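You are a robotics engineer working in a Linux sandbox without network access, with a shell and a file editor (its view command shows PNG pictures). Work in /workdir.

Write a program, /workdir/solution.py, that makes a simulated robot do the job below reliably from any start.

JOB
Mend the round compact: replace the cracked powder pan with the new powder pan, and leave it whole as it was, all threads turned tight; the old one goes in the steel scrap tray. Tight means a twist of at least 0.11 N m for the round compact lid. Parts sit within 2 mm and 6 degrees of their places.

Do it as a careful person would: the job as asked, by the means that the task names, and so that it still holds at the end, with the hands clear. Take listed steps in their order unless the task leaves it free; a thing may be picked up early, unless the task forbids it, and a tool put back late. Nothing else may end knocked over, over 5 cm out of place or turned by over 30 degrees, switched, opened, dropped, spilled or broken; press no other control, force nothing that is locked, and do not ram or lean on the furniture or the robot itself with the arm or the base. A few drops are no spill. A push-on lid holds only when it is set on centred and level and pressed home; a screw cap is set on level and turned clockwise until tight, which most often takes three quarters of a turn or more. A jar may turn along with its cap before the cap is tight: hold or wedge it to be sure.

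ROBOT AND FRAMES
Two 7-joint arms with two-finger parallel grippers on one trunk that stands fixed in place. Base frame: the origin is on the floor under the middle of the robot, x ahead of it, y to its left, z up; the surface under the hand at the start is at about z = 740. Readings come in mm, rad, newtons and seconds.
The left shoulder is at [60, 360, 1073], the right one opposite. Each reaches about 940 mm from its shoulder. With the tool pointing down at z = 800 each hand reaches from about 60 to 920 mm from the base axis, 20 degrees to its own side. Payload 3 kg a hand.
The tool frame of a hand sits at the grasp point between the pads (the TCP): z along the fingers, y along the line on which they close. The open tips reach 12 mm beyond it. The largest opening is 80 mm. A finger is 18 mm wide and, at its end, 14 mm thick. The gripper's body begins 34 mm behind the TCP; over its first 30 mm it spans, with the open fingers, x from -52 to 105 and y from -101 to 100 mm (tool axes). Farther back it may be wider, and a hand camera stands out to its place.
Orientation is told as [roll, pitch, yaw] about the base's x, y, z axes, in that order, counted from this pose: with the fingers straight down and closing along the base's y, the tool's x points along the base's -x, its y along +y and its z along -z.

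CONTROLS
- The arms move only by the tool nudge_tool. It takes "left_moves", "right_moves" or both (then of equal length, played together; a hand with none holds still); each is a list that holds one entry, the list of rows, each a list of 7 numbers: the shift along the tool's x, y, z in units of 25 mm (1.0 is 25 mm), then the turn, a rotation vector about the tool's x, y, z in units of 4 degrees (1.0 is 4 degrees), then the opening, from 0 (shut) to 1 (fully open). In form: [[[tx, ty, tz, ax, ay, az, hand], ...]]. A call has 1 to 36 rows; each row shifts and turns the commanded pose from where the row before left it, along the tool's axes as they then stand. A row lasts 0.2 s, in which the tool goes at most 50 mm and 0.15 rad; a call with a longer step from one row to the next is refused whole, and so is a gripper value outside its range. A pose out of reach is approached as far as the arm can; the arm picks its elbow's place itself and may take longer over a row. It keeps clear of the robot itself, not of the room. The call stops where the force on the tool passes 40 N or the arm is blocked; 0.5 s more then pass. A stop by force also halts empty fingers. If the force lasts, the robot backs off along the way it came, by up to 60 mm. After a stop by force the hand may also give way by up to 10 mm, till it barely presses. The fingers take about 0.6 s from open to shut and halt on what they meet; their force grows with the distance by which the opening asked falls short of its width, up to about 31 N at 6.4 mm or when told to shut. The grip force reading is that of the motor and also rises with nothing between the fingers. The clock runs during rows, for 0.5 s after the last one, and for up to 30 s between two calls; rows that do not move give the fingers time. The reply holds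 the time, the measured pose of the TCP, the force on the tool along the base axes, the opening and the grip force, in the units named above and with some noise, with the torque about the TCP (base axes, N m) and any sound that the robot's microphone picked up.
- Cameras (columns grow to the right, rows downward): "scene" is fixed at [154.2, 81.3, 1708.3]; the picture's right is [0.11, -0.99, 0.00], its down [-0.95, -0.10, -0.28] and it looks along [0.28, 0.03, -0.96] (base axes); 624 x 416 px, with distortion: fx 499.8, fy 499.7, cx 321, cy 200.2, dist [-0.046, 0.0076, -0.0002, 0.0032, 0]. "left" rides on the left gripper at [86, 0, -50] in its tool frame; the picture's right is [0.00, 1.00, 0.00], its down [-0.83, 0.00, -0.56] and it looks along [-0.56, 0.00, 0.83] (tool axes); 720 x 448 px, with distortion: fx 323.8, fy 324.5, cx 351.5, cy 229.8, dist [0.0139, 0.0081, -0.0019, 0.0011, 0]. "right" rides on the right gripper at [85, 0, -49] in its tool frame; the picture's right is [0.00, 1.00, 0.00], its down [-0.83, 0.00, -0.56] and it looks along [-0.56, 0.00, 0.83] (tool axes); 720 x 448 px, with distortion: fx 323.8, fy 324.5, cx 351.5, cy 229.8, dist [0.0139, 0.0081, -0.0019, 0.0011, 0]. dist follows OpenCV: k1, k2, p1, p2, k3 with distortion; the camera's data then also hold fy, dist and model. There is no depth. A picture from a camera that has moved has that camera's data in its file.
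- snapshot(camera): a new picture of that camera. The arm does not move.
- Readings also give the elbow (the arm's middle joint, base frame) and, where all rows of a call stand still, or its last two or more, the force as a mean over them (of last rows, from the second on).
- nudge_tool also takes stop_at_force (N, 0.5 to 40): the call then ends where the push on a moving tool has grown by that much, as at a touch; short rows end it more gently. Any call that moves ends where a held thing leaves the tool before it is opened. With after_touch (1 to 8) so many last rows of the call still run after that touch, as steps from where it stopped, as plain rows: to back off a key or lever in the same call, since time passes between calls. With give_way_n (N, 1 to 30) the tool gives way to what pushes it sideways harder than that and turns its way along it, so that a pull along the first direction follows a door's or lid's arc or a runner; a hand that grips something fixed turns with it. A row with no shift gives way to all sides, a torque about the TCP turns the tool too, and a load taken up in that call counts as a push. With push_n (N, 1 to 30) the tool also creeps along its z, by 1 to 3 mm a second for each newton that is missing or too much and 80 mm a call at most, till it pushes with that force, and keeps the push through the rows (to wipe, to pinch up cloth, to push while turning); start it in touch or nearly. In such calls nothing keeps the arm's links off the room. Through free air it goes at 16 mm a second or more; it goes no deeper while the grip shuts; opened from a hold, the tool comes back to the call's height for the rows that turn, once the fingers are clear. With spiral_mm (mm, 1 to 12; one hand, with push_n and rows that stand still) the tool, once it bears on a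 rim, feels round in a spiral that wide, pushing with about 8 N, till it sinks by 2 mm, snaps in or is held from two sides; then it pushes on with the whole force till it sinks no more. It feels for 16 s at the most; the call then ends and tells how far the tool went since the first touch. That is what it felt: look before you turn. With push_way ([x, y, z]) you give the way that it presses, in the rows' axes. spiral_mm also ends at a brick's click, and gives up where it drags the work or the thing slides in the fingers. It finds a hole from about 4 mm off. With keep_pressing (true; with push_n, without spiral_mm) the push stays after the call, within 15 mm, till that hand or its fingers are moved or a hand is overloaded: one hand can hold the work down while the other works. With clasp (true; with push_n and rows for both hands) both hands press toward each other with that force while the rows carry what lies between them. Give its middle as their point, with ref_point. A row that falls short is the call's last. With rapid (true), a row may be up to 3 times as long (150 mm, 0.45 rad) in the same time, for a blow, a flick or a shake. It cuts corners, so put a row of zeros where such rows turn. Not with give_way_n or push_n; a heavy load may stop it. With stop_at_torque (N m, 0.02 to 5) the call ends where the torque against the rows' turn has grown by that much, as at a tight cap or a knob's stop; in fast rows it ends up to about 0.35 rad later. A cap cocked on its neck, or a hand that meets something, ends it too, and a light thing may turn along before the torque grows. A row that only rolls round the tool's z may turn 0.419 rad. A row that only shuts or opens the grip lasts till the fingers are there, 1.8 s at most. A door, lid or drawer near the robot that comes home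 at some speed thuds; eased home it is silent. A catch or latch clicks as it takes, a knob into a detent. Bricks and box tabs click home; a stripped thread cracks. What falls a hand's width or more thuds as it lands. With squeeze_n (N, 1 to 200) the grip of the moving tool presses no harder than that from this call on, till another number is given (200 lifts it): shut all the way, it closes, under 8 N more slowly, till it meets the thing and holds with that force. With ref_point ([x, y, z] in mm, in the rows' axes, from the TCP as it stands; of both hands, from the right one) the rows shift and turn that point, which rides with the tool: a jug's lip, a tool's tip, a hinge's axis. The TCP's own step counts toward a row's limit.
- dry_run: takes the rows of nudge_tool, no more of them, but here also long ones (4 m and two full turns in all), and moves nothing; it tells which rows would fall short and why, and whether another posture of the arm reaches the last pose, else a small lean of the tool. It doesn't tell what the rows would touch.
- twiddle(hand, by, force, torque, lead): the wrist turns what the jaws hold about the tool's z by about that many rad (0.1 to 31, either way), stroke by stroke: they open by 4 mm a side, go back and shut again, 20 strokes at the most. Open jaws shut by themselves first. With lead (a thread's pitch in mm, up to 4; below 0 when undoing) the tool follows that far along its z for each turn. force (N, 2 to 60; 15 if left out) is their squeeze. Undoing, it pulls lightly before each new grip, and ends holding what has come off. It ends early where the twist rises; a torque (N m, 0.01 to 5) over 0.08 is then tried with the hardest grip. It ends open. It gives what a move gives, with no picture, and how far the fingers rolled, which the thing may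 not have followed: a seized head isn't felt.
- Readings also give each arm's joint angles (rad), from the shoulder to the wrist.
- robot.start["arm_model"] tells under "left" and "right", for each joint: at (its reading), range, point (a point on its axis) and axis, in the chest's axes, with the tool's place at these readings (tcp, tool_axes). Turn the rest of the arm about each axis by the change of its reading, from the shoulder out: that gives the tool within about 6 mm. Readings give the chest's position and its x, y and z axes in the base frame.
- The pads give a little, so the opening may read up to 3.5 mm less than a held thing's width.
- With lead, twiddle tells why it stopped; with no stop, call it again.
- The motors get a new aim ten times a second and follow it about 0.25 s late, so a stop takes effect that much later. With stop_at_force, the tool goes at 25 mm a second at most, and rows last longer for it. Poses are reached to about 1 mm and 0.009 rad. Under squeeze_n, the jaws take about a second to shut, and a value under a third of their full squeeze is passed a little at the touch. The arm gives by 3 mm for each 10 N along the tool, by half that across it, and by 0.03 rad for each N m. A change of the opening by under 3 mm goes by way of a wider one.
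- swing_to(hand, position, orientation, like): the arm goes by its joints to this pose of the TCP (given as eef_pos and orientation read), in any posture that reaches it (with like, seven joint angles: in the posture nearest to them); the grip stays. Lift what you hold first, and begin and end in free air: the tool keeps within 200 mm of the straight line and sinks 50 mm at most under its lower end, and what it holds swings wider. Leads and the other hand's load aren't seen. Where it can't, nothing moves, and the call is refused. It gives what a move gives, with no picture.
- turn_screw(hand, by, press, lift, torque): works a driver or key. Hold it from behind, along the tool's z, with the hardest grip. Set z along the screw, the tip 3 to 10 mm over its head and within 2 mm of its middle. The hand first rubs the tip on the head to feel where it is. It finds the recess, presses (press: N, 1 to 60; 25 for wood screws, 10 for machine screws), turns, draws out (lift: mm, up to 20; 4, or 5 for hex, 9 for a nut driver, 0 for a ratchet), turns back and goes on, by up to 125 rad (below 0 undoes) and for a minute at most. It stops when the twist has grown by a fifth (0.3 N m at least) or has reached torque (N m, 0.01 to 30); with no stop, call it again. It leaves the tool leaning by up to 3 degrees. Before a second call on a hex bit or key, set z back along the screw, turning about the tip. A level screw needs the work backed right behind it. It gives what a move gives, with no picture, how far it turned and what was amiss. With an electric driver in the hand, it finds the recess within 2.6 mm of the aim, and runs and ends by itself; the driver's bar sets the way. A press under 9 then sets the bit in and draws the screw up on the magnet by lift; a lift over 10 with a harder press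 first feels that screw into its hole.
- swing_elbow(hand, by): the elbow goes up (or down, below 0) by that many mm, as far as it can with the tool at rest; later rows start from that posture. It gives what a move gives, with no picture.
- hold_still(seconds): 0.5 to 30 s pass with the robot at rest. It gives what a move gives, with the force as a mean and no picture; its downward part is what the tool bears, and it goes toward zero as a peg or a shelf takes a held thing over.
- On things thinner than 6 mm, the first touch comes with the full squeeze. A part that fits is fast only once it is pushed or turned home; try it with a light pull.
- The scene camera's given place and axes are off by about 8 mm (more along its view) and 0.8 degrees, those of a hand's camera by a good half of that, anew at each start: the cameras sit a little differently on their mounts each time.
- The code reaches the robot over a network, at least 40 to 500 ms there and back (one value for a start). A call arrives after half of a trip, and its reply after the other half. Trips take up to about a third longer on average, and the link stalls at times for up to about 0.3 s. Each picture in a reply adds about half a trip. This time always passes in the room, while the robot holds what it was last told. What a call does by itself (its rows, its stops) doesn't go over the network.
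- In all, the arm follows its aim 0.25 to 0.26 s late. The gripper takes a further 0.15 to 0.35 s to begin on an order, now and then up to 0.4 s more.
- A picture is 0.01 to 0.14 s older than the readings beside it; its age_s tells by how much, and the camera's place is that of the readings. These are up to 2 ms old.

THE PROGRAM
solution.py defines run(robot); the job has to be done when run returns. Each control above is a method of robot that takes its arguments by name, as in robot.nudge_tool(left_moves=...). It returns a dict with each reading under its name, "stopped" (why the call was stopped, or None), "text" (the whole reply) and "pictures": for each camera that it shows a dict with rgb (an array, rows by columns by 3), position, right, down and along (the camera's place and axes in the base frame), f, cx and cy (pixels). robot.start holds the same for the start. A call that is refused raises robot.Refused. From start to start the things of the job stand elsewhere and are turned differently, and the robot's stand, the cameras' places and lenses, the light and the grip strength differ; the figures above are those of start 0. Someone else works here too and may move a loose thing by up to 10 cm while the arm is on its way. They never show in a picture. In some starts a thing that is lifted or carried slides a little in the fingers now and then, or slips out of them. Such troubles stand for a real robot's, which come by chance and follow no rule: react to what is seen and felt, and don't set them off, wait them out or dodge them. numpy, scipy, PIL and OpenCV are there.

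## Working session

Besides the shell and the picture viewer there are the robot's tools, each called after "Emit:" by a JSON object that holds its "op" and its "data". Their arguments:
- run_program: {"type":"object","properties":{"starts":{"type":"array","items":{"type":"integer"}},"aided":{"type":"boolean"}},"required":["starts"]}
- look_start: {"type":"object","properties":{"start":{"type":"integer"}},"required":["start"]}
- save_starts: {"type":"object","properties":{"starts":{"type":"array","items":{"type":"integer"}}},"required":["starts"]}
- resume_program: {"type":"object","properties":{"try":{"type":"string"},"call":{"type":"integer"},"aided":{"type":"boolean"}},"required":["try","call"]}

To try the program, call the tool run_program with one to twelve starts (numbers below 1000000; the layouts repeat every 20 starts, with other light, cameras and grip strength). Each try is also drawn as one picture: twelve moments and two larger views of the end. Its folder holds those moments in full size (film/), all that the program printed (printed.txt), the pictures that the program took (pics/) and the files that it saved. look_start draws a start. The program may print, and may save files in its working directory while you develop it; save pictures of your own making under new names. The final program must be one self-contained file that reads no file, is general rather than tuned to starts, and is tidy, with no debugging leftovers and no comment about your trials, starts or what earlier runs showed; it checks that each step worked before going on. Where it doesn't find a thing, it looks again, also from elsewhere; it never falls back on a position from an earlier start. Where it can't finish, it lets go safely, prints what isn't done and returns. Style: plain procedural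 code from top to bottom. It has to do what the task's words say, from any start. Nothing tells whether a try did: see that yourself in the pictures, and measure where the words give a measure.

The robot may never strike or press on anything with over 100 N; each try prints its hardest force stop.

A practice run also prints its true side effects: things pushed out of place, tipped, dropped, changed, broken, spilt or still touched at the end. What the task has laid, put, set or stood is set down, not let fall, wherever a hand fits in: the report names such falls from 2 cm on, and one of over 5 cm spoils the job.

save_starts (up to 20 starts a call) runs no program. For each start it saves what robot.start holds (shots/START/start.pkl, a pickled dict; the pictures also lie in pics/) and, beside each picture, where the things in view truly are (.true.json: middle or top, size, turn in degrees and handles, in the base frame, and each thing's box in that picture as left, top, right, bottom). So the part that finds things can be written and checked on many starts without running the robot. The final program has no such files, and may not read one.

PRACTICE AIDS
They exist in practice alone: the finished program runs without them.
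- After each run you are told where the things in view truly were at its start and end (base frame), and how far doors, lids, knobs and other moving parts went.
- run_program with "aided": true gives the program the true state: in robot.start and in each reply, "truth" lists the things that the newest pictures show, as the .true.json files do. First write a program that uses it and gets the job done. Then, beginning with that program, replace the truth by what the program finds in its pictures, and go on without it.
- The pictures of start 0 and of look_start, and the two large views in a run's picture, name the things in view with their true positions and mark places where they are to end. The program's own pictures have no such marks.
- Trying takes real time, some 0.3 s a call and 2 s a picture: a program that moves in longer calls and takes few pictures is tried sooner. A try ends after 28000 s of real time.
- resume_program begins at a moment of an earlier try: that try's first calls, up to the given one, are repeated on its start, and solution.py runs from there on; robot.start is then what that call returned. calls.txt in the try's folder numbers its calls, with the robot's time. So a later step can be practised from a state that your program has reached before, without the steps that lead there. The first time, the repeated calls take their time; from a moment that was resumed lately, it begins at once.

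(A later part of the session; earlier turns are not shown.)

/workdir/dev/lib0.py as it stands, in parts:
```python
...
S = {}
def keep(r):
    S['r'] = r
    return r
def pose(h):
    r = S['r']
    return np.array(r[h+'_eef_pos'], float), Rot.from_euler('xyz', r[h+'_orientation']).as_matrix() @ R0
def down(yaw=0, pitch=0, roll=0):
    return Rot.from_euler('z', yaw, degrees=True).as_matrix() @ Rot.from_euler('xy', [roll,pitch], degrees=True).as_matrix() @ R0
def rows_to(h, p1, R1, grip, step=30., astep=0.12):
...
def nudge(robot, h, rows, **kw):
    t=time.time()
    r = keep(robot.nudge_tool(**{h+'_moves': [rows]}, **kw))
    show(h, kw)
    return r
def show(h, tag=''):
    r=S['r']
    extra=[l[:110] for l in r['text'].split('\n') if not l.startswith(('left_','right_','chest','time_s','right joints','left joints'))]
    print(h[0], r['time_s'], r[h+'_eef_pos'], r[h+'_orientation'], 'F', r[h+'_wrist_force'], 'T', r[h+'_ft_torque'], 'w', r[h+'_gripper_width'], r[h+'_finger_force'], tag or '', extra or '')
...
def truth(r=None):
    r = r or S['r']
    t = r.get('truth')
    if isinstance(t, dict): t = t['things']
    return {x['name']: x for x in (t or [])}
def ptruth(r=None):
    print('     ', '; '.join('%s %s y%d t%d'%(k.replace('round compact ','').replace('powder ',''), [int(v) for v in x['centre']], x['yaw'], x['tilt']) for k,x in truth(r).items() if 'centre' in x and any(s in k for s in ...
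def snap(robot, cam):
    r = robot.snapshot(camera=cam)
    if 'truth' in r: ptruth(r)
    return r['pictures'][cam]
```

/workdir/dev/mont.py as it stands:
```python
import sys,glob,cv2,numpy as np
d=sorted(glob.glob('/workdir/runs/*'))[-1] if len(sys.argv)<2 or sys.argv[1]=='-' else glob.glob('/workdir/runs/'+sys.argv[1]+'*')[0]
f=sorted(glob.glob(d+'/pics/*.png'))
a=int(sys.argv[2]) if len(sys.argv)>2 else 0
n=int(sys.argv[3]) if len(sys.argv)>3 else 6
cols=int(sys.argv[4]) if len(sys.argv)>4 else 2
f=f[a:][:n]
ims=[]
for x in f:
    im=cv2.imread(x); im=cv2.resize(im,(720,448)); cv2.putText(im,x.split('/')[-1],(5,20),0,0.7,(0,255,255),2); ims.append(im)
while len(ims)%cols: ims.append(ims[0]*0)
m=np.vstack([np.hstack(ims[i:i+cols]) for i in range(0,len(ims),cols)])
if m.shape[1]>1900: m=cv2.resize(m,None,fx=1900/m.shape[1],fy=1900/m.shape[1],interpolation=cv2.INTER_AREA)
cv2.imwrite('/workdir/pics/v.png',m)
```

Emit:
{"op": "resume_program", "data": {"try": "007_start0", "call": 65, "aided": true}}

```text
start 0: the program ran to its end; ended at 96 s after 6 calls; force stops 0; side effects: pot bezel is still touched; picture: runs/008_start0/film.png
truly, at the start (base frame, mm): round compact base middle [388.0, 12.0, 760.0], turned -130.0 degrees; new powder pan middle [397.0, 104.0, 758.0], turned 2.0 degrees; round compact lid middle [388.0, 12.0, 780.0], turned -130.0 degrees; scrap tray top [504.0, 231.0, 756.0], turned -90.0 degrees; steel scrap tray middle [504.0, 231.0, 759.0], turned -90.0 degrees; compact leaflet middle [739.0, 70.0, 873.0], turned -96.0 degrees; repairs work board middle [434.0, 66.0, 746.0], turned -90.0 degrees; black sock tray middle [585.0, -425.0, 757.0], turned -90.0 degrees
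truly, at the end (base frame, mm): round compact base middle [469.0, 2.0, 760.0], turned -117.0 degrees; new powder pan middle [397.0, 104.0, 758.0], turned 2.0 degrees; powder puff middle [470.0, -90.0, 757.0], turned -117.0 degrees; gold bezel middle [470.0, 1.0, 810.0], turned -117.0 degrees; round compact lid middle [388.0, -90.0, 768.0], turned 170.0 degrees; cracked powder pan middle [469.0, 1.0, 770.0], turned -115.0 degrees; scrap tray top [504.0, 231.0, 756.0], turned -90.0 degrees; repairs work board middle [434.0, 66.0, 746.0], turned -90.0 degrees; steel scrap tray middle [504.0, 231.0, 759.0], turned -90.0 degrees; compact leaflet middle [739.0, 70.0, 873.0], turned -96.0 degrees; black sock tray middle [585.0, -425.0, 757.0], turned -90.0 degrees
r 91.6 [469.7, 1.3, 783.4] [0.003, -0.002, 0.0] F [-0.5, -0.5, 0.6] T [-0.01, 0.02, 0.02] w 49.9 12.8  
      base [469, 2, 760] y-117 t0; gold bezel [469, 1, 778] y-117 t0
r 92.4 [469.6, 1.4, 785.7] [0.003, -0.002, 0.0] F [-0.2, 0.1, 0.1] T [0.01, 0.01, 0.01] w 49.9 13.1  
      base [469, 2, 760] y-117 t0; gold bezel [469, 1, 780] y-117 t0
r 93.2 [469.7, 1.2, 788.7] [0.003, -0.002, 0.0] F [-0.3, 0.0, 0.4] T [-0.02, -0.01, 0.02] w 49.9 12.3  
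      base [469, 2, 760] y-117 t0; gold bezel [469, 1, 783] y-117 t0
r 94.0 [469.6, 1.3, 790.7] [0.003, -0.002, 0.0] F [0.6, -0.2, -0.9] T [-0.02, 0.05, -0.02] w 49.9 12.9  
      base [469, 2, 760] y-117 t0; gold bezel [469, 1, 785] y-117 t0
r 95.5 [470.3, 1.1, 816.1] [0.003, -0.002, 0.0] F [-0.8, 0.3, 0.0] T [-0.02, 0.0, 0.01] w 49.9 12.9  
      base [469, 2, 760] y-117 t0; gold bezel [470, 1, 810] y-117 t0; cracked pan [469, 1, 770] y-115 t0
```

```bash
cd /workdir; sed -n 56,61p runs/007_start0/calls.txt; cat > dev/e1.py <<'EOF'
def run(robot):
    keep(robot.start)
    h='right'
    for f in (3,6,10,15,20,28):
        nudge(robot,h,[[0,0,0,0,0,0,0]]*5,push_n=f)
    nudge(robot,h,[[0,0,-0.1,0,0,0,0]]*6); ptruth()
EOF
cat dev/lib0.py dev/e1.py > solution.py
```

```text
56 80.6 s snapshot
57 82.3 s nudge_tool
58 84.5 s nudge_tool
59 84.5 s snapshot
60 85.8 s nudge_tool
61 87.3 s nudge_tool
```

Emit:
{"op": "resume_program", "data": {"try": "007_start0", "call": 58, "aided": true}}

```text
start 0: the program ran to its end; ended at 96 s after 7 calls; force stops 0; side effects: pot bezel is still touched; picture: runs/009_start0/film.png
truly, at the start (base frame, mm): round compact base middle [388.0, 12.0, 760.0], turned -130.0 degrees; new powder pan middle [397.0, 104.0, 758.0], turned 2.0 degrees; round compact lid middle [388.0, 12.0, 780.0], turned -130.0 degrees; scrap tray top [504.0, 231.0, 756.0], turned -90.0 degrees; steel scrap tray middle [504.0, 231.0, 759.0], turned -90.0 degrees; compact leaflet middle [739.0, 70.0, 873.0], turned -96.0 degrees; repairs work board middle [434.0, 66.0, 746.0], turned -90.0 degrees; black sock tray middle [585.0, -425.0, 757.0], turned -90.0 degrees
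truly, at the end (base frame, mm): round compact base middle [388.0, 12.0, 760.0], turned -116.0 degrees; new powder pan middle [397.0, 104.0, 758.0], turned 2.0 degrees; powder puff middle [470.0, -90.0, 757.0], turned -117.0 degrees; gold bezel middle [389.0, 12.0, 779.0], turned -117.0 degrees; round compact lid middle [388.0, -90.0, 768.0], turned 170.0 degrees; cracked powder pan middle [388.0, 12.0, 770.0], turned -115.0 degrees; scrap tray top [504.0, 231.0, 756.0], turned -90.0 degrees; repairs work board middle [434.0, 66.0, 746.0], turned -90.0 degrees; steel scrap tray middle [504.0, 231.0, 759.0], turned -90.0 degrees; compact leaflet middle [739.0, 70.0, 873.0], turned -96.0 degrees
r 85.9 [388.6, 11.9, 782.5] [-0.002, 0.002, -0.001] F [-0.5, -1.4, 2.1] T [0.05, 0.01, 0.05] w 49.7 13.2 {'push_n': 3} 
r 87.5 [388.8, 12.1, 782.4] [-0.002, 0.002, -0.001] F [-0.5, -1.3, 5.4] T [0.01, -0.01, 0.0] w 49.7 12.5 {'push_n': 6} 
r 89.0 [388.9, 12.3, 782.3] [-0.002, 0.0, -0.001] F [-1.4, -1.6, 9.2] T [-0.03, -0.02, 0.0] w 49.7 12.8 {'push_n': 10} 
r 90.6 [389.1, 12.7, 782.1] [0.002, -0.005, -0.002] F [-2.1, -3.3, 17.8] T [-0.05, 0.04, -0.04] w 49.7 13.0 {'push_n': 15} 
r 92.2 [389.6, 13.1, 781.2] [0.002, -0.007, 0.0] F [-2.9, -3.0, 17.7] T [-0.09, 0.05, 0.01] w 49.7 12.5 {'push_n': 20} 
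r 93.8 [390.2, 13.6, 780.8] [0.002, -0.009, -0.002] F [-2.9, -5.5, 28.6] T [-0.16, 0.01, 0.01] w 49.7 13.3 {'push_n': 28} 
r 95.6 [388.8, 12.0, 784.1] [-0.002, 0.001, -0.002] F [-0.2, -0.4, 0.8] T [-0.02, -0.04, 0.0] w 49.7 12.3  ['heard: pop']
      base [388, 12, 760] y-116 t0; gold bezel [389, 12, 779] y-117 t1
```

```bash
cd /workdir; cat > dev/e1.py <<'EOF'
def run(robot):
    keep(robot.start)
    h='right'
    nudge(robot,h,[[0,0,0,0,0,0,0]]*3,squeeze_n=200)
    for f in (6,10,15,20,28):
        nudge(robot,h,[[0,0,0,0,0,0,0]]*5,push_n=f)
        nudge(robot,h,[[0,0,-0.1,0,0,0,0]]*6); ptruth()
        nudge(robot,h,[[0,0,0.05,0,0,0,0]]*14,stop_at_force=3)
EOF
cat dev/lib0.py dev/e1.py > solution.py; cat > dev/out.sh <<'EOF'
d=$(ls -d /workdir/runs/* | tail -1); cut -c1-${1:-220} $d/printed.txt
EOF
```

```text
(no output)
```

Emit:
{"op": "resume_program", "data": {"try": "007_start0", "call": 58, "aided": true}}

```text
start 0: the program ran to its end; ended at 115 s after 16 calls; force stops 0; side effects: pot bezel is still touched; picture: runs/010_start0/film.png
truly, at the start (base frame, mm): round compact base middle [388.0, 12.0, 760.0], turned -130.0 degrees; new powder pan middle [397.0, 104.0, 758.0], turned 2.0 degrees; round compact lid middle [388.0, 12.0, 780.0], turned -130.0 degrees; scrap tray top [504.0, 231.0, 756.0], turned -90.0 degrees; steel scrap tray middle [504.0, 231.0, 759.0], turned -90.0 degrees; compact leaflet middle [739.0, 70.0, 873.0], turned -96.0 degrees; repairs work board middle [434.0, 66.0, 746.0], turned -90.0 degrees; black sock tray middle [585.0, -425.0, 757.0], turned -90.0 degrees
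truly, at the end (base frame, mm): round compact base middle [388.0, 12.0, 761.0], turned -117.0 degrees; new powder pan middle [397.0, 104.0, 758.0], turned 2.0 degrees; powder puff middle [470.0, -90.0, 757.0], turned -117.0 degrees; gold bezel middle [388.0, 12.0, 776.0], turned -117.0 degrees; round compact lid middle [388.0, -90.0, 768.0], turned 170.0 degrees; cracked powder pan middle [388.0, 12.0, 771.0], turned -116.0 degrees; scrap tray top [504.0, 231.0, 756.0], turned -90.0 degrees; repairs work board middle [434.0, 66.0, 746.0], turned -90.0 degrees; steel scrap tray middle [504.0, 231.0, 759.0], turned -90.0 degrees; compact leaflet middle [739.0, 70.0, 873.0], turned -96.0 degrees
001] F [-0.1, -0.1, -0.2] T [0.02, 0.01, 0.0] w 49.6 29.6 {'stop_at_force': 3} ['stopped in row 13 (right hand): the force on the tool changed by as much as was asked; the commanded pose now ']
r 93.6 [389.5, 12.2, 782.4] [-0.002, 0.002, -0.001] F [-2.0, -1.7, 7.7] T [0.01, 0.02, 0.01] w 49.6 30.4 {'push_n': 10} 
r 95.3 [388.9, 12.0, 793.6] [-0.004, 0.002, -0.001] F [0.1, 0.2, -0.5] T [-0.02, -0.03, -0.02] w 49.6 30.4  
      base [389, 12, 772] y-117 t0; gold bezel [389, 12, 787] y-117 t0; cracked pan [389, 12, 782] y-116 t0
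r 98.2 [388.7, 11.7, 782.5] [-0.004, 0.002, -0.001] F [-0.2, -0.4, 0.3] T [0.0, 0.01, 0.0] w 49.6 30.3 {'stop_at_force': 3} ['stopped in row 12 (right hand): the force on the tool changed by as much as was asked; the commanded pose now ']
r 99.8 [389.1, 12.1, 782.2] [0.0, -0.002, -0.002] F [-3.2, -4.4, 15.9] T [-0.09, 0.06, 0.01] w 49.6 29.4 {'push_n': 15} 
r 101.6 [388.9, 11.8, 791.7] [-0.002, 0.0, -0.002] F [0.8, 1.2, -0.5] T [-0.01, -0.02, -0.01] w 49.6 30.2  
      base [389, 11, 770] y-117 t0; gold bezel [389, 12, 785] y-117 t0; cracked pan [389, 11, 780] y-116 t0
r 104.0 [388.6, 11.7, 782.7] [-0.002, 0.0, -0.002] F [-0.1, -0.8, 0.0] T [0.0, 0.01, 0.0] w 49.6 30.4 {'stop_at_force': 3} ['stopped in row 9 (right hand): the force on the tool changed by as much as was asked; the commanded pose now l']
r 105.6 [389.1, 12.2, 782.3] [0.0, -0.004, -0.002] F [-3.8, -5.2, 19.1] T [-0.09, 0.05, 0.02] w 49.6 29.7 {'push_n': 20} 
r 107.4 [388.2, 12.2, 789.5] [-0.002, 0.0, -0.002] F [0.0, -0.1, -1.2] T [0.01, 0.04, 0.03] w 49.6 29.9  
      base [388, 12, 768] y-117 t0; gold bezel [388, 12, 783] y-117 t0; cracked pan [388, 12, 778] y-116 t0
r 109.6 [388.3, 12.4, 782.5] [-0.002, 0.0, -0.002] F [-0.3, -1.1, 0.0] T [-0.01, 0.01, -0.04] w 49.6 30.0 {'stop_at_force': 3} ['stopped in row 8 (right hand): the force on the tool changed by as much as was asked; the commanded pose now l']
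r 111.2 [388.8, 13.3, 781.8] [0.0, -0.005, -0.002] F [-5.4, -6.1, 26.6] T [-0.1, 0.04, -0.01] w 49.6 30.4 {'push_n': 28} 
r 112.9 [388.1, 11.8, 786.7] [0.001, 0.001, 0.0] F [0.3, -0.3, -0.6] T [-0.01, -0.01, 0.0] w 49.6 30.4  
      base [388, 12, 765] y-117 t0; gold bezel [388, 12, 780] y-117 t0; cracked pan [388, 12, 775] y-116 t0
r 114.6 [388.4, 12.4, 782.3] [0.001, 0.001, 0.0] F [-0.7, -0.7, -0.7] T [-0.01, -0.01, 0.02] w 49.6 29.8 {'stop_at_force': 3} ['stopped in row 6 (right hand): the force on the tool changed by as much as was asked; the commanded pose now l']
```

```bash
sh /workdir/dev/out.sh 150 | head -12
```

```text
r 85.5 [388.5, 11.8, 782.6] [-0.002, 0.002, -0.001] F [0.0, -0.7, -0.7] T [0.02, 0.0, 0.04] w 49.6 30.3 {'squeeze_n': 200} 
r 87.1 [388.7, 12.0, 782.5] [-0.002, 0.002, -0.001] F [-1.1, -1.1, 5.1] T [0.01, 0.02, -0.01] w 49.6 30.2 {'push_n': 6} 
r 88.8 [388.5, 12.0, 795.1] [-0.004, 0.004, -0.001] F [0.1, -0.1, -0.4] T [0.03, -0.02, 0.01] w 49.6 30.4  
      base [388, 12, 773] y-117 t0; gold bezel [388, 12, 788] y-117 t0; cracked pan [388, 12, 783] y-116 t0
r 92.0 [389.2, 11.9, 782.6] [-0.002, 0.002, -0.001] F [-0.1, -0.1, -0.2] T [0.02, 0.01, 0.0] w 49.6 29.6 {'stop_at_force': 3} ['stopped in row 13 (rig
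r 93.6 [389.5, 12.2, 782.4] [-0.002, 0.002, -0.001] F [-2.0, -1.7, 7.7] T [0.01, 0.02, 0.01] w 49.6 30.4 {'push_n': 10} 
r 95.3 [388.9, 12.0, 793.6] [-0.004, 0.002, -0.001] F [0.1, 0.2, -0.5] T [-0.02, -0.03, -0.02] w 49.6 30.4  
      base [389, 12, 772] y-117 t0; gold bezel [389, 12, 787] y-117 t0; cracked pan [389, 12, 782] y-116 t0
r 98.2 [388.7, 11.7, 782.5] [-0.004, 0.002, -0.001] F [-0.2, -0.4, 0.3] T [0.0, 0.01, 0.0] w 49.6 30.3 {'stop_at_force': 3} ['stopped in row 12 (right
r 99.8 [389.1, 12.1, 782.2] [0.0, -0.002, -0.002] F [-3.2, -4.4, 15.9] T [-0.09, 0.06, 0.01] w 49.6 29.4 {'push_n': 15} 
r 101.6 [388.9, 11.8, 791.7] [-0.002, 0.0, -0.002] F [0.8, 1.2, -0.5] T [-0.01, -0.02, -0.01] w 49.6 30.2  
      base [389, 11, 770] y-117 t0; gold bezel [389, 12, 785] y-117 t0; cracked pan [389, 11, 780] y-116 t0
```

```bash
cd /workdir; ls runs dev; cat dev/lib0.py | head -50
```

```text
dev:
e1.py
lib0.py
mont.py
out.sh

runs:
002_start0
003_start0
004_start0
005_start0
006_start0
007_start0
008_start0
009_start0
010_start0
import numpy as np, cv2, time, pickle
from scipy.spatial.transform import Rotation as Rot
R0 = np.diag([-1.0, 1.0, -1.0])
S = {}
def keep(r):
    S['r'] = r
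    return r
def pose(h):
    r = S['r']
    return np.array(r[h+'_eef_pos'], float), Rot.from_euler('xyz', r[h+'_orientation']).as_matrix() @ R0
def down(yaw=0, pitch=0, roll=0):
    return Rot.from_euler('z', yaw, degrees=True).as_matrix() @ Rot.from_euler('xy', [roll,pitch], degrees=True).as_matrix() @ R0
def rows_to(h, p1, R1, grip, step=30., astep=0.12):
    p0, Ra = pose(h)
    if R1 is None: R1 = Ra
    rv = Rot.from_matrix(Ra.T @ R1).as_rotvec()
    n = int(max(1, np.ceil(np.linalg.norm(np.array(p1)-p0)/step), np.ceil(np.linalg.norm(rv)/astep)))
    rows = []
    for i in range(n):
        Ri = Ra @ Rot.from_rotvec(rv*i/n).as_matrix()
        rows.append([*(Ri.T @ (np.array(p1)-p0)/n/25), *(np.degrees(rv)/n/4), grip])
    return [[float(v) for v in r] for r in rows]
def nudge(robot, h, rows, **kw):
    t=time.time()
    r = keep(robot.nudge_tool(**{h+'_moves': [rows]}, **kw))
    show(h, kw)
    return r
def show(h, tag=''):
    r=S['r']
    extra=[l[:110] for l in r['text'].split('\n') if not l.startswith(('left_','right_','chest','time_s','right joints','left joints'))]
    print(h[0], r['time_s'], r[h+'_eef_pos'], r[h+'_orientation'], 'F', r[h+'_wrist_force'], 'T', r[h+'_ft_torque'], 'w', r[h+'_gripper_width'], r[h+'_finger_force'], tag or '', extra or '')
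def go(robot, h, p, R, grip, step=30., **kw):
    return nudge(robot, h, rows_to(h, p, R, grip, step), **kw)
def truth(r=None):
    r = r or S['r']
    t = r.get('truth')
    if isinstance(t, dict): t = t['things']
    return {x['name']: x for x in (t or [])}
def ptruth(r=None):
    print('     ', '; '.join('%s %s y%d t%d'%(k.replace('round compact ','').replace('powder ',''), [int(v) for v in x['centre']], x['yaw'], x['tilt']) for k,x in truth(r).items() if 'centre' in x and any(s in k for s in S.get('want',('base','bezel','cracked')))))
def snap(robot, cam):
    r = robot.snapshot(camera=cam)
    if 'truth' in r: ptruth(r)
    return r['pictures'][cam]
```

```bash
cd /workdir; cat > dev/e1.py <<'EOF'
def run(robot):
    keep(robot.start)
    h='right'
    import builtins
    def q(rows,**kw): return keep(robot.nudge_tool(right_moves=[rows],**kw))
    for f in (3,6,9,12,16,20,25):
        w=52.5/80
        q([[0,0,0,0,0,0,w]]*3,squeeze_n=200)
        nudge(robot,h,[[0,0,0,0,0,0,w]]*6,push_n=f)
        nudge(robot,h,[[0,0,0,0,0,0,0]])
        r=nudge(robot,h,[[0,0,-0.1,0,0,0,0]]*(2+f//7)); ptruth()
        if 'pop' in r['text']: break
        q([[0,0,0.05,0,0,0,0]]*14,stop_at_force=3)
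EOF
cat dev/lib0.py dev/e1.py > solution.py
```

```text
(no output)
```

Emit:
{"op": "resume_program", "data": {"try": "007_start0", "call": 58, "aided": true}}

```text
start 0: the program ran to its end; ended at 136 s after 35 calls; force stops 0; side effects: pot case is still touched; picture: runs/011_start0/film.png
truly, at the start (base frame, mm): round compact base middle [388.0, 12.0, 760.0], turned -130.0 degrees; new powder pan middle [397.0, 104.0, 758.0], turned 2.0 degrees; round compact lid middle [388.0, 12.0, 780.0], turned -130.0 degrees; scrap tray top [504.0, 231.0, 756.0], turned -90.0 degrees; steel scrap tray middle [504.0, 231.0, 759.0], turned -90.0 degrees; compact leaflet middle [739.0, 70.0, 873.0], turned -96.0 degrees; repairs work board middle [434.0, 66.0, 746.0], turned -90.0 degrees; black sock tray middle [585.0, -425.0, 757.0], turned -90.0 degrees
truly, at the end (base frame, mm): round compact base middle [387.0, 12.0, 761.0], turned -124.0 degrees; new powder pan middle [397.0, 104.0, 758.0], turned 2.0 degrees; powder puff middle [470.0, -90.0, 757.0], turned -117.0 degrees; gold bezel middle [387.0, 12.0, 776.0], turned -124.0 degrees; round compact lid middle [388.0, -90.0, 768.0], turned 170.0 degrees; cracked powder pan middle [387.0, 12.0, 771.0], turned -123.0 degrees; scrap tray top [504.0, 231.0, 756.0], turned -90.0 degrees; repairs work board middle [434.0, 66.0, 746.0], turned -90.0 degrees; steel scrap tray middle [504.0, 231.0, 759.0], turned -90.0 degrees; compact leaflet middle [739.0, 70.0, 873.0], turned -96.0 degrees
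h_n': 6} 
r 96.3 [389.1, 12.3, 776.2] [0.0, 0.0, 0.0] F [-1.0, -1.8, 5.3] T [0.04, 0.03, 0.01] w 51.3 31.6  
r 97.4 [388.9, 12.0, 779.1] [-0.002, 0.001, -0.002] F [0.2, 0.2, -0.5] T [0.01, 0.0, -0.02] w 51.3 30.9  
      base [389, 12, 763] y-117 t0; gold bezel [389, 12, 778] y-117 t0; cracked pan [388, 12, 773] y-116 t0
r 102.3 [389.2, 12.3, 776.2] [0.0, 0.0, 0.0] F [-2.0, -3.6, 9.8] T [-0.06, 0.03, -0.03] w 52.3 0.1 {'push_n': 9} 
r 103.8 [389.6, 12.5, 776.1] [0.0, -0.002, 0.0] F [-2.0, -3.1, 9.8] T [-0.07, 0.03, 0.02] w 51.0 31.1  
r 105.0 [389.1, 12.2, 779.8] [0.0, 0.0, 0.0] F [0.7, -0.2, -0.3] T [0.01, 0.05, 0.0] w 51.0 30.7  
      base [389, 12, 764] y-117 t0; gold bezel [389, 12, 779] y-117 t0; cracked pan [388, 12, 774] y-116 t0
r 110.1 [389.2, 12.9, 776.0] [0.002, -0.004, 0.0] F [-2.0, -0.9, 11.3] T [-0.06, 0.06, 0.0] w 52.5 0.5 {'push_n': 12} 
r 111.3 [389.5, 12.9, 776.0] [0.002, -0.006, 0.002] F [-3.2, -1.3, 11.9] T [-0.08, 0.05, 0.0] w 51.0 30.8  
r 112.5 [388.0, 11.4, 778.0] [0.002, -0.004, 0.0] F [0.5, 0.2, -0.5] T [0.0, -0.01, 0.0] w 51.0 31.4  
      base [388, 11, 762] y-117 t0; gold bezel [388, 11, 778] y-117 t0; cracked pan [388, 11, 772] y-116 t0
r 117.2 [389.2, 12.1, 771.2] [0.002, -0.007, 0.0] F [-0.8, -3.9, 15.4] T [-0.1, 0.03, 0.02] w 56.1 17.8 {'push_n': 16} 
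r 118.5 [389.4, 12.5, 771.1] [0.0, -0.002, -0.002] F [-1.3, -3.2, 14.4] T [-0.05, 0.03, 0.03] w 55.5 30.4  
r 119.9 [387.9, 11.7, 774.8] [0.0, -0.002, -0.002] F [0.4, 0.6, -0.4] T [0.0, 0.01, -0.02] w 55.5 30.3  
      base [387, 12, 764] y-124 t0; gold bezel [387, 12, 779] y-124 t0; cracked pan [387, 12, 774] y-123 t0
r 124.5 [388.9, 12.4, 770.1] [0.0, -0.005, 0.0] F [-4.3, -5.2, 20.0] T [-0.13, 0.06, 0.01] w 55.8 16.5 {'push_n': 20} 
r 125.7 [389.2, 12.6, 770.0] [0.002, -0.005, 0.0] F [-1.3, -3.0, 18.6] T [-0.12, 0.1, 0.02] w 55.9 30.0  
r 127.1 [387.5, 11.8, 771.8] [0.0, -0.002, 0.0] F [0.2, 0.5, 0.6] T [-0.02, -0.01, 0.01] w 55.9 29.9  
      base [387, 12, 762] y-124 t0; gold bezel [387, 12, 777] y-124 t0; cracked pan [386, 12, 772] y-123 t0
r 131.3 [388.7, 12.8, 769.9] [0.0, -0.005, 0.0] F [-4.6, -5.8, 24.6] T [-0.13, 0.12, 0.02] w 55.8 16.0 {'push_n': 25} 
r 132.5 [389.1, 13.2, 770.0] [0.001, -0.003, 0.0] F [-2.5, -2.3, 21.1] T [-0.15, 0.0, 0.0] w 56.1 30.6  
r 134.1 [387.6, 11.8, 772.7] [0.002, -0.002, 0.0] F [0.1, 0.1, -0.3] T [-0.01, 0.02, 0.01] w 56.1 30.6  
      base [386, 12, 763] y-124 t0; gold bezel [387, 12, 778] y-124 t0; cracked pan [386, 12, 773] y-123 t0
```

```bash
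sh /workdir/dev/out.sh 150 | head -14
```

```text
r 87.3 [388.8, 11.9, 776.3] [-0.002, 0.002, -0.001] F [-0.3, 0.3, 0.1] T [0.02, 0.01, -0.03] w 52.9 0.0 {'push_n': 3} 
r 89.0 [388.8, 11.8, 776.4] [-0.004, 0.002, -0.001] F [0.5, -0.2, -0.2] T [-0.01, 0.02, -0.01] w 50.8 30.8  
r 89.9 [388.8, 11.6, 780.5] [-0.004, 0.002, -0.001] F [1.0, -0.3, -2.1] T [0.0, 0.03, 0.0] w 50.8 30.5  
      base [388, 12, 765] y-117 t0; gold bezel [388, 12, 780] y-117 t0; cracked pan [388, 11, 775] y-116 t0
r 95.1 [389.0, 12.2, 776.1] [-0.002, 0.002, -0.001] F [-1.2, -0.9, 4.9] T [0.01, -0.01, 0.01] w 52.4 0.0 {'push_n': 6} 
r 96.3 [389.1, 12.3, 776.2] [0.0, 0.0, 0.0] F [-1.0, -1.8, 5.3] T [0.04, 0.03, 0.01] w 51.3 31.6  
r 97.4 [388.9, 12.0, 779.1] [-0.002, 0.001, -0.002] F [0.2, 0.2, -0.5] T [0.01, 0.0, -0.02] w 51.3 30.9  
      base [389, 12, 763] y-117 t0; gold bezel [389, 12, 778] y-117 t0; cracked pan [388, 12, 773] y-116 t0
r 102.3 [389.2, 12.3, 776.2] [0.0, 0.0, 0.0] F [-2.0, -3.6, 9.8] T [-0.06, 0.03, -0.03] w 52.3 0.1 {'push_n': 9} 
r 103.8 [389.6, 12.5, 776.1] [0.0, -0.002, 0.0] F [-2.0, -3.1, 9.8] T [-0.07, 0.03, 0.02] w 51.0 31.1  
r 105.0 [389.1, 12.2, 779.8] [0.0, 0.0, 0.0] F [0.7, -0.2, -0.3] T [0.01, 0.05, 0.0] w 51.0 30.7  
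      base [389, 12, 764] y-117 t0; gold bezel [389, 12, 779] y-117 t0; cracked pan [388, 12, 774] y-116 t0
r 110.1 [389.2, 12.9, 776.0] [0.002, -0.004, 0.0] F [-2.0, -0.9, 11.3] T [-0.06, 0.06, 0.0] w 52.5 0.5 {'push_n': 12} 
r 111.3 [389.5, 12.9, 776.0] [0.002, -0.006, 0.002] F [-3.2, -1.3, 11.9] T [-0.08, 0.05, 0.0] w 51.0 30.8  
```

```bash
cd /workdir; cat > dev/e1.py <<'EOF'
def run(robot):
    keep(robot.start)
    h='right'
    def q(rows,**kw): return keep(robot.nudge_tool(right_moves=[rows],**kw))
    for f in (3,5,7,9,12,16,20,25):
        q([[0,0,0,0,0,0,0.7]]*2,squeeze_n=3)
        p,R=pose(h); q(rows_to(h,[p[0],p[1],783],down(0),0.7))
        q([[0,0,0,0,0,0,0]],squeeze_n=3)
        nudge(robot,h,[[0,0,0,0,0,0,0]]*8,push_n=f)
        nudge(robot,h,[[0,0,0,0,0,0,0]]*2,squeeze_n=200)
        r=nudge(robot,h,[[0,0,-0.1,0,0,0,0]]*(2+f//7)); ptruth()
        if 'pop' in r['text']: break
        q([[0,0,0.05,0,0,0,0]]*14,stop_at_force=3)
    else: return
    def q2(p,g): return q(rows_to(h,p,down(0),g,15))
    q2([388.5,12,825],0); q2([470,0,825],0); q2([470,0,770],0)
    q([[0,0,0.05,0,0,0,0]]*8,stop_at_force=3); show(h)
    q([[0,0,0,0,0,0,0.8]]); q2([470,0,825],.8); q2([388.5,12,810],1); snap(robot,h)
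    q2([388.5,12,782],0.7); q([[0,0,0,0,0,0,0]],squeeze_n=12); show(h); snap(robot,h)
    q2([388.5,12,815],0); show(h); snap(robot,h)
    q2([430,12,800],0); snap(robot,h)
EOF
cat dev/lib0.py dev/e1.py > solution.py
```

```text
(no output)
```

Emit:
{"op": "resume_program", "data": {"try": "007_start0", "call": 58, "aided": true}}

```text
start 0: the program ran to its end; ended at 145 s after 42 calls; force stops 0; side effects: pot cracked is still touched; picture: runs/012_start0/film.png
truly, at the start (base frame, mm): round compact base middle [388.0, 12.0, 760.0], turned -130.0 degrees; new powder pan middle [397.0, 104.0, 758.0], turned 2.0 degrees; round compact lid middle [388.0, 12.0, 780.0], turned -130.0 degrees; scrap tray top [504.0, 231.0, 756.0], turned -90.0 degrees; steel scrap tray middle [504.0, 231.0, 759.0], turned -90.0 degrees; compact leaflet middle [739.0, 70.0, 873.0], turned -96.0 degrees; repairs work board middle [434.0, 66.0, 746.0], turned -90.0 degrees; black sock tray middle [585.0, -425.0, 757.0], turned -90.0 degrees
truly, at the end (base frame, mm): round compact base middle [389.0, 12.0, 760.0], turned -116.0 degrees; new powder pan middle [397.0, 104.0, 758.0], turned 2.0 degrees; powder puff middle [470.0, -90.0, 757.0], turned -117.0 degrees; gold bezel middle [470.0, 0.0, 758.0], turned -117.0 degrees; round compact lid middle [388.0, -90.0, 768.0], turned 170.0 degrees; cracked powder pan middle [429.0, 12.0, 788.0], turned -116.0 degrees; scrap tray top [504.0, 231.0, 756.0], turned -90.0 degrees; repairs work board middle [434.0, 66.0, 746.0], turned -90.0 degrees; steel scrap tray middle [504.0, 231.0, 759.0], turned -90.0 degrees; compact leaflet middle [739.0, 70.0, 873.0], turned -96.0 degrees
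, 0.01] w 49.5 29.4 {'squeeze_n': 200} 
r 94.7 [388.2, 12.3, 785.7] [0.007, -0.005, -0.002] F [-0.3, -0.2, -0.2] T [-0.01, 0.02, 0.01] w 49.5 29.9  
      base [388, 12, 764] y-117 t0; gold bezel [388, 12, 780] y-117 t0; cracked pan [388, 12, 774] y-116 t0
r 103.2 [388.9, 12.6, 781.4] [-0.002, 0.0, 0.0] F [0.0, -1.2, 4.9] T [-0.02, 0.0, -0.03] w 49.8 3.0 {'push_n': 5} 
r 104.7 [389.0, 12.8, 781.4] [0.0, 0.0, 0.0] F [-1.5, -1.1, 5.7] T [-0.03, 0.01, -0.01] w 49.2 29.4 {'squeeze_n': 200} 
r 105.7 [388.8, 12.4, 783.3] [-0.002, 0.002, 0.0] F [0.6, 0.3, -0.6] T [0.02, -0.02, 0.01] w 49.2 29.5  
      base [388, 13, 762] y-117 t0; gold bezel [388, 13, 778] y-117 t0; cracked pan [388, 12, 772] y-116 t0
r 114.9 [389.3, 12.5, 781.2] [-0.002, 0.0, 0.0] F [-1.8, -1.9, 7.0] T [-0.05, -0.01, 0.0] w 50.0 3.6 {'push_n': 7} 
r 115.8 [389.6, 12.7, 781.2] [-0.002, 0.003, 0.0] F [-1.8, -2.9, 6.8] T [0.0, 0.0, 0.01] w 49.4 30.0 {'squeeze_n': 200} ['heard: pop']
r 117.0 [388.6, 11.9, 786.6] [-0.002, 0.003, 0.0] F [0.2, 0.5, -1.4] T [0.0, 0.0, -0.03] w 49.4 29.6  
      base [389, 12, 760] y-117 t0; gold bezel [388, 12, 781] y-117 t0; cracked pan [389, 12, 770] y-115 t0
r 125.8 [389.5, 12.2, 780.9] [0.0, 0.003, 0.0] F [-2.7, -2.4, 9.8] T [-0.04, 0.01, -0.01] w 49.8 3.1 {'push_n': 9} ['heard: snap']
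r 126.8 [389.5, 12.4, 780.9] [0.0, 0.0, 0.0] F [-1.0, -2.2, 8.6] T [-0.05, 0.04, -0.01] w 49.6 29.8 {'squeeze_n': 200} 
r 128.0 [388.9, 11.8, 784.7] [-0.002, 0.003, 0.0] F [0.1, 0.1, -0.3] T [0.0, 0.01, 0.01] w 49.6 29.5  ['heard: pop']
      base [389, 12, 760] y-116 t0; gold bezel [389, 12, 779] y-117 t0; cracked pan [388, 12, 770] y-115 t0
r 134.4 [470.4, 0.3, 764.2] [0.002, -0.005, 0.0] F [-0.9, 0.4, 0.6] T [-0.02, -0.03, -0.01] w 49.6 29.9  ['stopped in row 7 (right hand): the force on the tool changed by as much as was asked; the commanded pose now l']
      base [389, 12, 760] y-116 t0; gold bezel [470, 0, 758] y-117 t0; cracked pan [388, 12, 770] y-115 t0
r 142.4 [388.9, 11.5, 782.3] [0.003, 0.002, 0.002] F [0.3, -0.7, 1.2] T [-0.01, 0.0, -0.03] w 39.4 11.5  
      base [389, 12, 760] y-116 t0; gold bezel [470, 0, 758] y-117 t0; cracked pan [388, 12, 771] y-115 t0
r 143.7 [388.5, 12.5, 815.3] [-0.005, 0.0, 0.002] F [0.7, 0.6, 0.0] T [0.02, 0.0, -0.01] w 39.4 12.0  
      base [389, 12, 760] y-116 t0; gold bezel [470, 0, 758] y-117 t0; cracked pan [388, 13, 803] y-115 t0
      base [389, 12, 760] y-116 t0; gold bezel [470, 0, 758] y-117 t0; cracked pan [429, 12, 788] y-116 t0
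```

```bash
cd /workdir; sh dev/out.sh 150 | head -16; python3 dev/mont.py - 0 4 2
```

```text
r 92.2 [388.6, 12.4, 781.6] [0.007, -0.007, -0.002] F [-0.3, -0.1, 3.5] T [-0.06, 0.0, 0.0] w 49.8 3.8 {'push_n': 3} 
r 93.7 [388.6, 12.5, 781.6] [0.007, -0.007, 0.0] F [0.3, -1.3, 2.4] T [-0.05, 0.0, 0.01] w 49.5 29.4 {'squeeze_n': 200} 
r 94.7 [388.2, 12.3, 785.7] [0.007, -0.005, -0.002] F [-0.3, -0.2, -0.2] T [-0.01, 0.02, 0.01] w 49.5 29.9  
      base [388, 12, 764] y-117 t0; gold bezel [388, 12, 780] y-117 t0; cracked pan [388, 12, 774] y-116 t0
r 103.2 [388.9, 12.6, 781.4] [-0.002, 0.0, 0.0] F [0.0, -1.2, 4.9] T [-0.02, 0.0, -0.03] w 49.8 3.0 {'push_n': 5} 
r 104.7 [389.0, 12.8, 781.4] [0.0, 0.0, 0.0] F [-1.5, -1.1, 5.7] T [-0.03, 0.01, -0.01] w 49.2 29.4 {'squeeze_n': 200} 
r 105.7 [388.8, 12.4, 783.3] [-0.002, 0.002, 0.0] F [0.6, 0.3, -0.6] T [0.02, -0.02, 0.01] w 49.2 29.5  
      base [388, 13, 762] y-117 t0; gold bezel [388, 13, 778] y-117 t0; cracked pan [388, 12, 772] y-116 t0
r 114.9 [389.3, 12.5, 781.2] [-0.002, 0.0, 0.0] F [-1.8, -1.9, 7.0] T [-0.05, -0.01, 0.0] w 50.0 3.6 {'push_n': 7} 
r 115.8 [389.6, 12.7, 781.2] [-0.002, 0.003, 0.0] F [-1.8, -2.9, 6.8] T [0.0, 0.0, 0.01] w 49.4 30.0 {'squeeze_n': 200} ['heard: pop']
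r 117.0 [388.6, 11.9, 786.6] [-0.002, 0.003, 0.0] F [0.2, 0.5, -1.4] T [0.0, 0.0, -0.03] w 49.4 29.6  
      base [389, 12, 760] y-117 t0; gold bezel [388, 12, 781] y-117 t0; cracked pan [389, 12, 770] y-115 t0
r 125.8 [389.5, 12.2, 780.9] [0.0, 0.003, 0.0] F [-2.7, -2.4, 9.8] T [-0.04, 0.01, -0.01] w 49.8 3.1 {'push_n': 9} ['heard: snap']
r 126.8 [389.5, 12.4, 780.9] [0.0, 0.0, 0.0] F [-1.0, -2.2, 8.6] T [-0.05, 0.04, -0.01] w 49.6 29.8 {'squeeze_n': 200} 
r 128.0 [388.9, 11.8, 784.7] [-0.002, 0.003, 0.0] F [0.1, 0.1, -0.3] T [0.0, 0.01, 0.01] w 49.6 29.5  ['heard: pop']
      base [389, 12, 760] y-116 t0; gold bezel [389, 12, 779] y-117 t0; cracked pan [388, 12, 770] y-115 t0
```

View /workdir/pics/v.png

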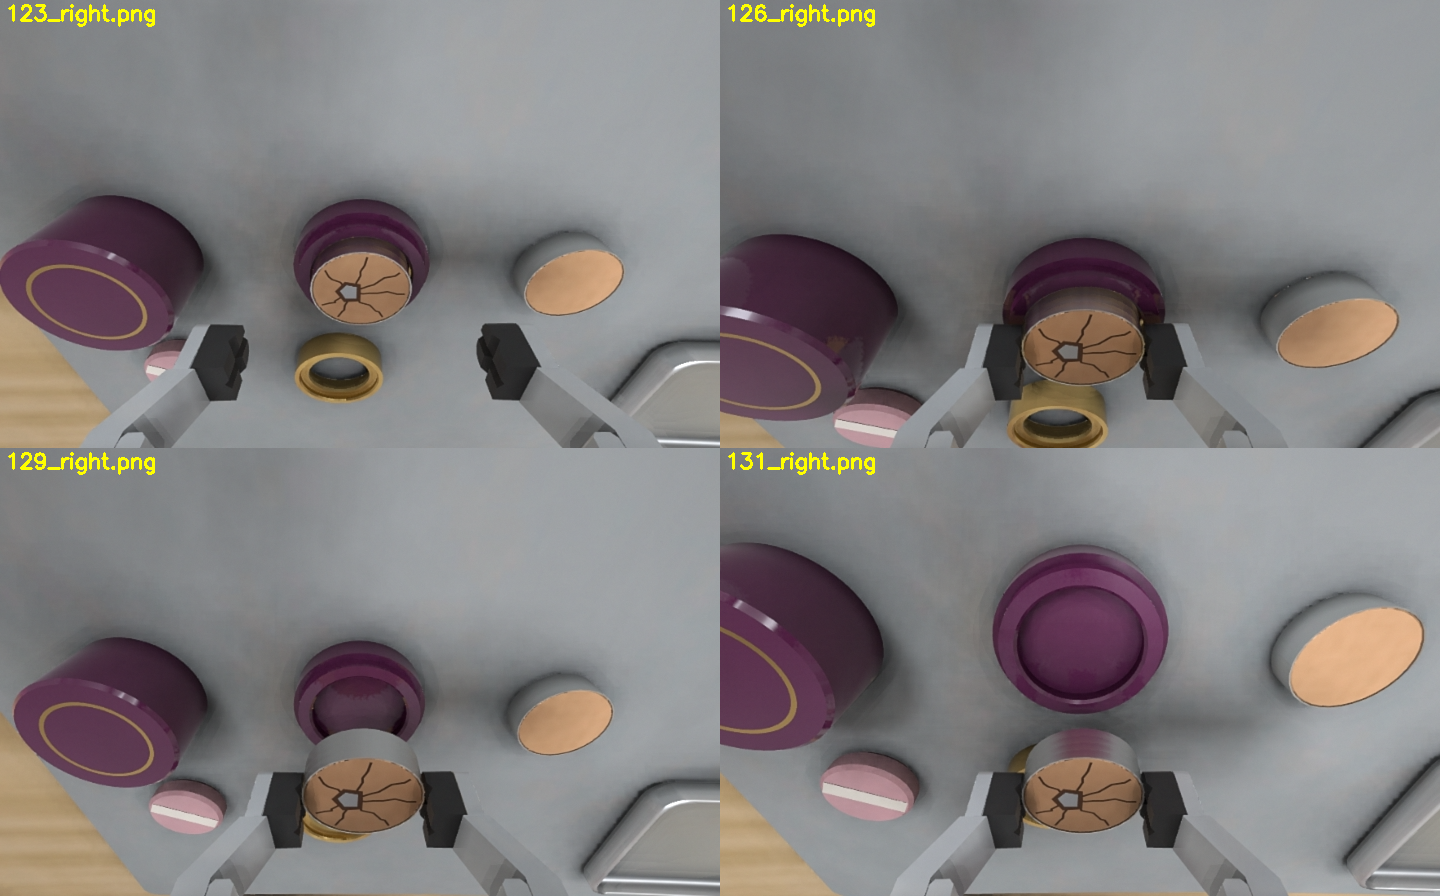

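```bash
cd /workdir; cat > dev/e1.py <<'EOF'
def run(robot):
    keep(robot.start); S['want']=('base','lid')
    h='right'
    def q(rows,**kw): return keep(robot.nudge_tool(right_moves=[rows],**kw))
    def b(tag=''):
        r=S['r']; t=truth()
        extra=[l[:70] for l in r['text'].split('\n') if l.startswith(('heard','stopped'))]
        print(tag,r[h+'_eef_pos'], round(np.degrees(r[h+'_orientation'][2])), 'Fz',r[h+'_wrist_force'][2],'Tz',r[h+'_ft_torque'][2],[(int(t[k]['centre'][2]),int(t[k]['yaw'])) for k in ('round compact base','round compact lid') if k in t],*extra)
    R=pose(h)[1]
    for i in range(3):
        q(rows_to(h,[388.5,12.3,800],R,0)); print(S['r'][h+'_eef_pos'],S['r'][h+'_orientation'])
    for i in range(4):
        q([[0.3/25,0,0,0,0,0,0]]); print('x.3',S['r'][h+'_eef_pos'])
    for i in range(4):
        q([[-0.3/25,0,0,0,0,0,0]]); print('x-.3',S['r'][h+'_eef_pos'])
    q([[0,0,0.05,0,0,0,0]]*14,stop_at_force=3); b('touch')
    for i in range(8):
        q([[0,0,0,0,0,2,0]]*6,push_n=10,stop_at_torque=0.15); b()
    q([[0,0,-0.1,0,0,0,1]]*1); q([[0,0,0,0,0,0,1]]*2); q([[0,0,0,0,0,-5,1]]*15); q([[0,0,0,0,0,0,0]])
    for i in range(12):
        r=q([[0,0,0,0,0,1,0]]*6,push_n=25,stop_at_torque=0.1); b()
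        if r['stopped']: break
    for i in range(14):
        r=q([[0,0,0,0,0,.75,0]]*2,push_n=28); b('T')
EOF
cat dev/lib0.py dev/e1.py > solution.py
```

```text
(no output)
```

Emit:
{"op": "resume_program", "data": {"try": "005_start0", "call": 33, "aided": true}}

```text
start 0: the program ran to its end; ended at 107 s after 44 calls; force stops 0; side effects: pot lid is still touched; picture: runs/013_start0/film.png
truly, at the start (base frame, mm): round compact base middle [388.0, 12.0, 760.0], turned -130.0 degrees; new powder pan middle [397.0, 104.0, 758.0], turned 2.0 degrees; round compact lid middle [388.0, 12.0, 780.0], turned -130.0 degrees; scrap tray top [504.0, 231.0, 756.0], turned -90.0 degrees; steel scrap tray middle [504.0, 231.0, 759.0], turned -90.0 degrees; compact leaflet middle [739.0, 70.0, 873.0], turned -96.0 degrees; repairs work board middle [434.0, 66.0, 746.0], turned -90.0 degrees; black sock tray middle [585.0, -425.0, 757.0], turned -90.0 degrees
truly, at the end (base frame, mm): round compact base middle [394.0, 15.0, 760.0], turned -177.0 degrees; new powder pan middle [397.0, 104.0, 758.0], turned 2.0 degrees; round compact lid middle [394.0, 15.0, 780.0], turned -168.0 degrees; scrap tray top [504.0, 231.0, 756.0], turned -90.0 degrees; repairs work board middle [434.0, 66.0, 746.0], turned -90.0 degrees; steel scrap tray middle [504.0, 231.0, 759.0], turned -90.0 degrees; compact leaflet middle [739.0, 70.0, 873.0], turned -96.0 degrees
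[388.2, 12.7, 799.4] [-0.005, 0.002, -1.712]
[388.6, 11.5, 800.3] [-0.005, 0.0, -1.712]
[388.4, 12.6, 800.3] [-0.005, 0.0, -1.712]
x.3 [388.5, 12.5, 800.3]
x.3 [388.5, 12.5, 800.3]
x.3 [388.3, 13.7, 800.1]
x.3 [388.3, 13.6, 800.1]
x-.3 [388.3, 13.6, 800.1]
x-.3 [388.3, 13.6, 800.1]
x-.3 [388.4, 12.4, 800.3]
x-.3 [388.4, 12.5, 800.4]
touch [389.1, 12.3, 789.2] -98 Fz 0.7 Tz 0.02 [(761, -117), (784, 72)] stopped in row 11 (right hand): the force on the tool changed by as mu
 [389.2, 12.8, 788.7] -146 Fz 8.5 Tz 0.01 [(760, -119), (783, 24)]
 [389.1, 12.7, 788.4] 166 Fz 6.6 Tz -0.03 [(760, -119), (783, -24)]
 [389.0, 12.8, 787.8] 118 Fz 8.5 Tz -0.01 [(760, -119), (783, -72)]
 [388.9, 13.2, 787.5] 70 Fz 7.1 Tz 0.01 [(760, -119), (782, -120)]
 [389.1, 13.5, 787.3] 22 Fz 8.9 Tz -0.01 [(760, -120), (782, -168)]
 [389.2, 13.8, 786.9] -26 Fz 9.9 Tz 0.0 [(760, -120), (782, 144)]
 [389.3, 14.0, 786.7] -74 Fz 7.7 Tz -0.03 [(760, -120), (781, 96)]
 [387.9, 13.8, 786.3] -120 Fz 10.7 Tz -0.05 [(760, -117), (781, 50)]
 [389.0, 13.5, 784.4] 156 Fz 25.8 Tz 0.03 [(760, -118), (781, 26)]
 [389.9, 13.5, 784.3] 132 Fz 24.5 Tz 0.01 [(760, -118), (781, 1)]
 [390.2, 13.6, 784.1] 108 Fz 25.7 Tz 0.0 [(760, -118), (780, -22)]
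 [390.5, 13.7, 784.0] 85 Fz 26.0 Tz 0.0 [(760, -119), (780, -46)]
 [390.8, 13.6, 783.8] 61 Fz 24.5 Tz -0.01 [(760, -119), (780, -70)]
 [390.6, 13.3, 783.9] 39 Fz 1.6 Tz -0.01 [(760, -118), (780, -92)] stopped in row 6 (right hand): the torque grew by the amount asked; th
T [391.0, 13.5, 783.5] 33 Fz 24.1 Tz 0.09 [(760, -119), (780, -98)]
T [391.7, 13.9, 783.1] 27 Fz 27.3 Tz 0.08 [(760, -120), (780, -104)]
T [392.2, 14.0, 782.7] 21 Fz 27.1 Tz 0.15 [(760, -121), (780, -109)]
T [392.7, 13.7, 780.8] 15 Fz 23.3 Tz 0.15 [(760, -122), (780, -113)]
T [393.0, 13.7, 777.4] 9 Fz 18.4 Tz 0.19 [(760, -123), (780, -115)]
T [393.5, 14.1, 777.2] 3 Fz 27.5 Tz 0.27 [(760, -129), (780, -120)]
T [393.4, 14.0, 777.2] -3 Fz 27.7 Tz 0.37 [(760, -135), (780, -126)]
T [393.6, 14.0, 777.1] -8 Fz 26.9 Tz 0.36 [(760, -141), (780, -132)]
T [393.8, 14.0, 777.0] -15 Fz 30.1 Tz 0.28 [(760, -147), (780, -138)]
T [394.0, 14.4, 777.2] -21 Fz 29.4 Tz 0.24 [(760, -152), (780, -144)]
T [394.3, 14.4, 777.1] -27 Fz 29.7 Tz 0.28 [(760, -158), (780, -150)]
T [394.3, 14.3, 777.0] -33 Fz 29.0 Tz 0.34 [(760, -165), (780, -156)]
T [394.3, 14.4, 777.0] -39 Fz 26.2 Tz 0.25 [(760, -170), (780, -162)]
T [394.4, 14.3, 776.9] -45 Fz 29.9 Tz 0.32 [(760, -176), (780, -168)]
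```

```bash
cd /workdir; sh dev/out.sh 150 | head -24
```

```text
[388.2, 12.7, 799.4] [-0.005, 0.002, -1.712]
[388.6, 11.5, 800.3] [-0.005, 0.0, -1.712]
[388.4, 12.6, 800.3] [-0.005, 0.0, -1.712]
x.3 [388.5, 12.5, 800.3]
x.3 [388.5, 12.5, 800.3]
x.3 [388.3, 13.7, 800.1]
x.3 [388.3, 13.6, 800.1]
x-.3 [388.3, 13.6, 800.1]
x-.3 [388.3, 13.6, 800.1]
x-.3 [388.4, 12.4, 800.3]
x-.3 [388.4, 12.5, 800.4]
touch [389.1, 12.3, 789.2] -98 Fz 0.7 Tz 0.02 [(761, -117), (784, 72)] stopped in row 11 (right hand): the force on the tool changed by as mu
 [389.2, 12.8, 788.7] -146 Fz 8.5 Tz 0.01 [(760, -119), (783, 24)]
 [389.1, 12.7, 788.4] 166 Fz 6.6 Tz -0.03 [(760, -119), (783, -24)]
 [389.0, 12.8, 787.8] 118 Fz 8.5 Tz -0.01 [(760, -119), (783, -72)]
 [388.9, 13.2, 787.5] 70 Fz 7.1 Tz 0.01 [(760, -119), (782, -120)]
 [389.1, 13.5, 787.3] 22 Fz 8.9 Tz -0.01 [(760, -120), (782, -168)]
 [389.2, 13.8, 786.9] -26 Fz 9.9 Tz 0.0 [(760, -120), (782, 144)]
 [389.3, 14.0, 786.7] -74 Fz 7.7 Tz -0.03 [(760, -120), (781, 96)]
 [387.9, 13.8, 786.3] -120 Fz 10.7 Tz -0.05 [(760, -117), (781, 50)]
 [389.0, 13.5, 784.4] 156 Fz 25.8 Tz 0.03 [(760, -118), (781, 26)]
 [389.9, 13.5, 784.3] 132 Fz 24.5 Tz 0.01 [(760, -118), (781, 1)]
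 [390.2, 13.6, 784.1] 108 Fz 25.7 Tz 0.0 [(760, -118), (780, -22)]
 [390.5, 13.7, 784.0] 85 Fz 26.0 Tz 0.0 [(760, -119), (780, -46)]
```

```bash
cd /workdir; tail -2 runs/012_start0/calls.txt; cat > dev/e1.py <<'EOF'
def run(robot):
    keep(robot.start); S['want']=('base','cracked')
    h='right'
    def q(rows,**kw): return keep(robot.nudge_tool(right_moves=[rows],**kw))
    def b(tag=''):
        r=S['r']; t=truth()
        extra=[l[:20] for l in r['text'].split('\n') if l.startswith(('heard','stopped'))]
        print(tag,r[h+'_eef_pos'], 'F',r[h+'_wrist_force'],[([int(v) for v in t[k]['centre']],int(t[k]['tilt'])) for k in ('round compact base','cracked powder pan') if k in t],*extra)
    q([[0,0,0,0,0,0,0]]*2,squeeze_n=200)
    for dy in (0,0.7,-0.7,1.4,-1.4,2.1,-2.1,3):
        for i in range(4):
            q(rows_to(h,[388.9,11.5+dy,789.5],down(0),0))
            if np.linalg.norm(pose(h)[0][:2]-[388.9,11.5+dy])<0.35: break
        print(dy,i,S['r'][h+'_eef_pos'])
        q([[0,0,0.04,0,0,0,0]]*11,stop_at_force=2.5); b('  touch')
        q([[0,0,0,0,0,0,0]]*4,push_n=6); b('  push')
        q([[0,0,-0.2,0,0,0,0]]*2)
EOF
cat dev/lib0.py dev/e1.py > solution.py
```

```text
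99 145.1 s nudge_tool
100 145.1 s snapshot
```

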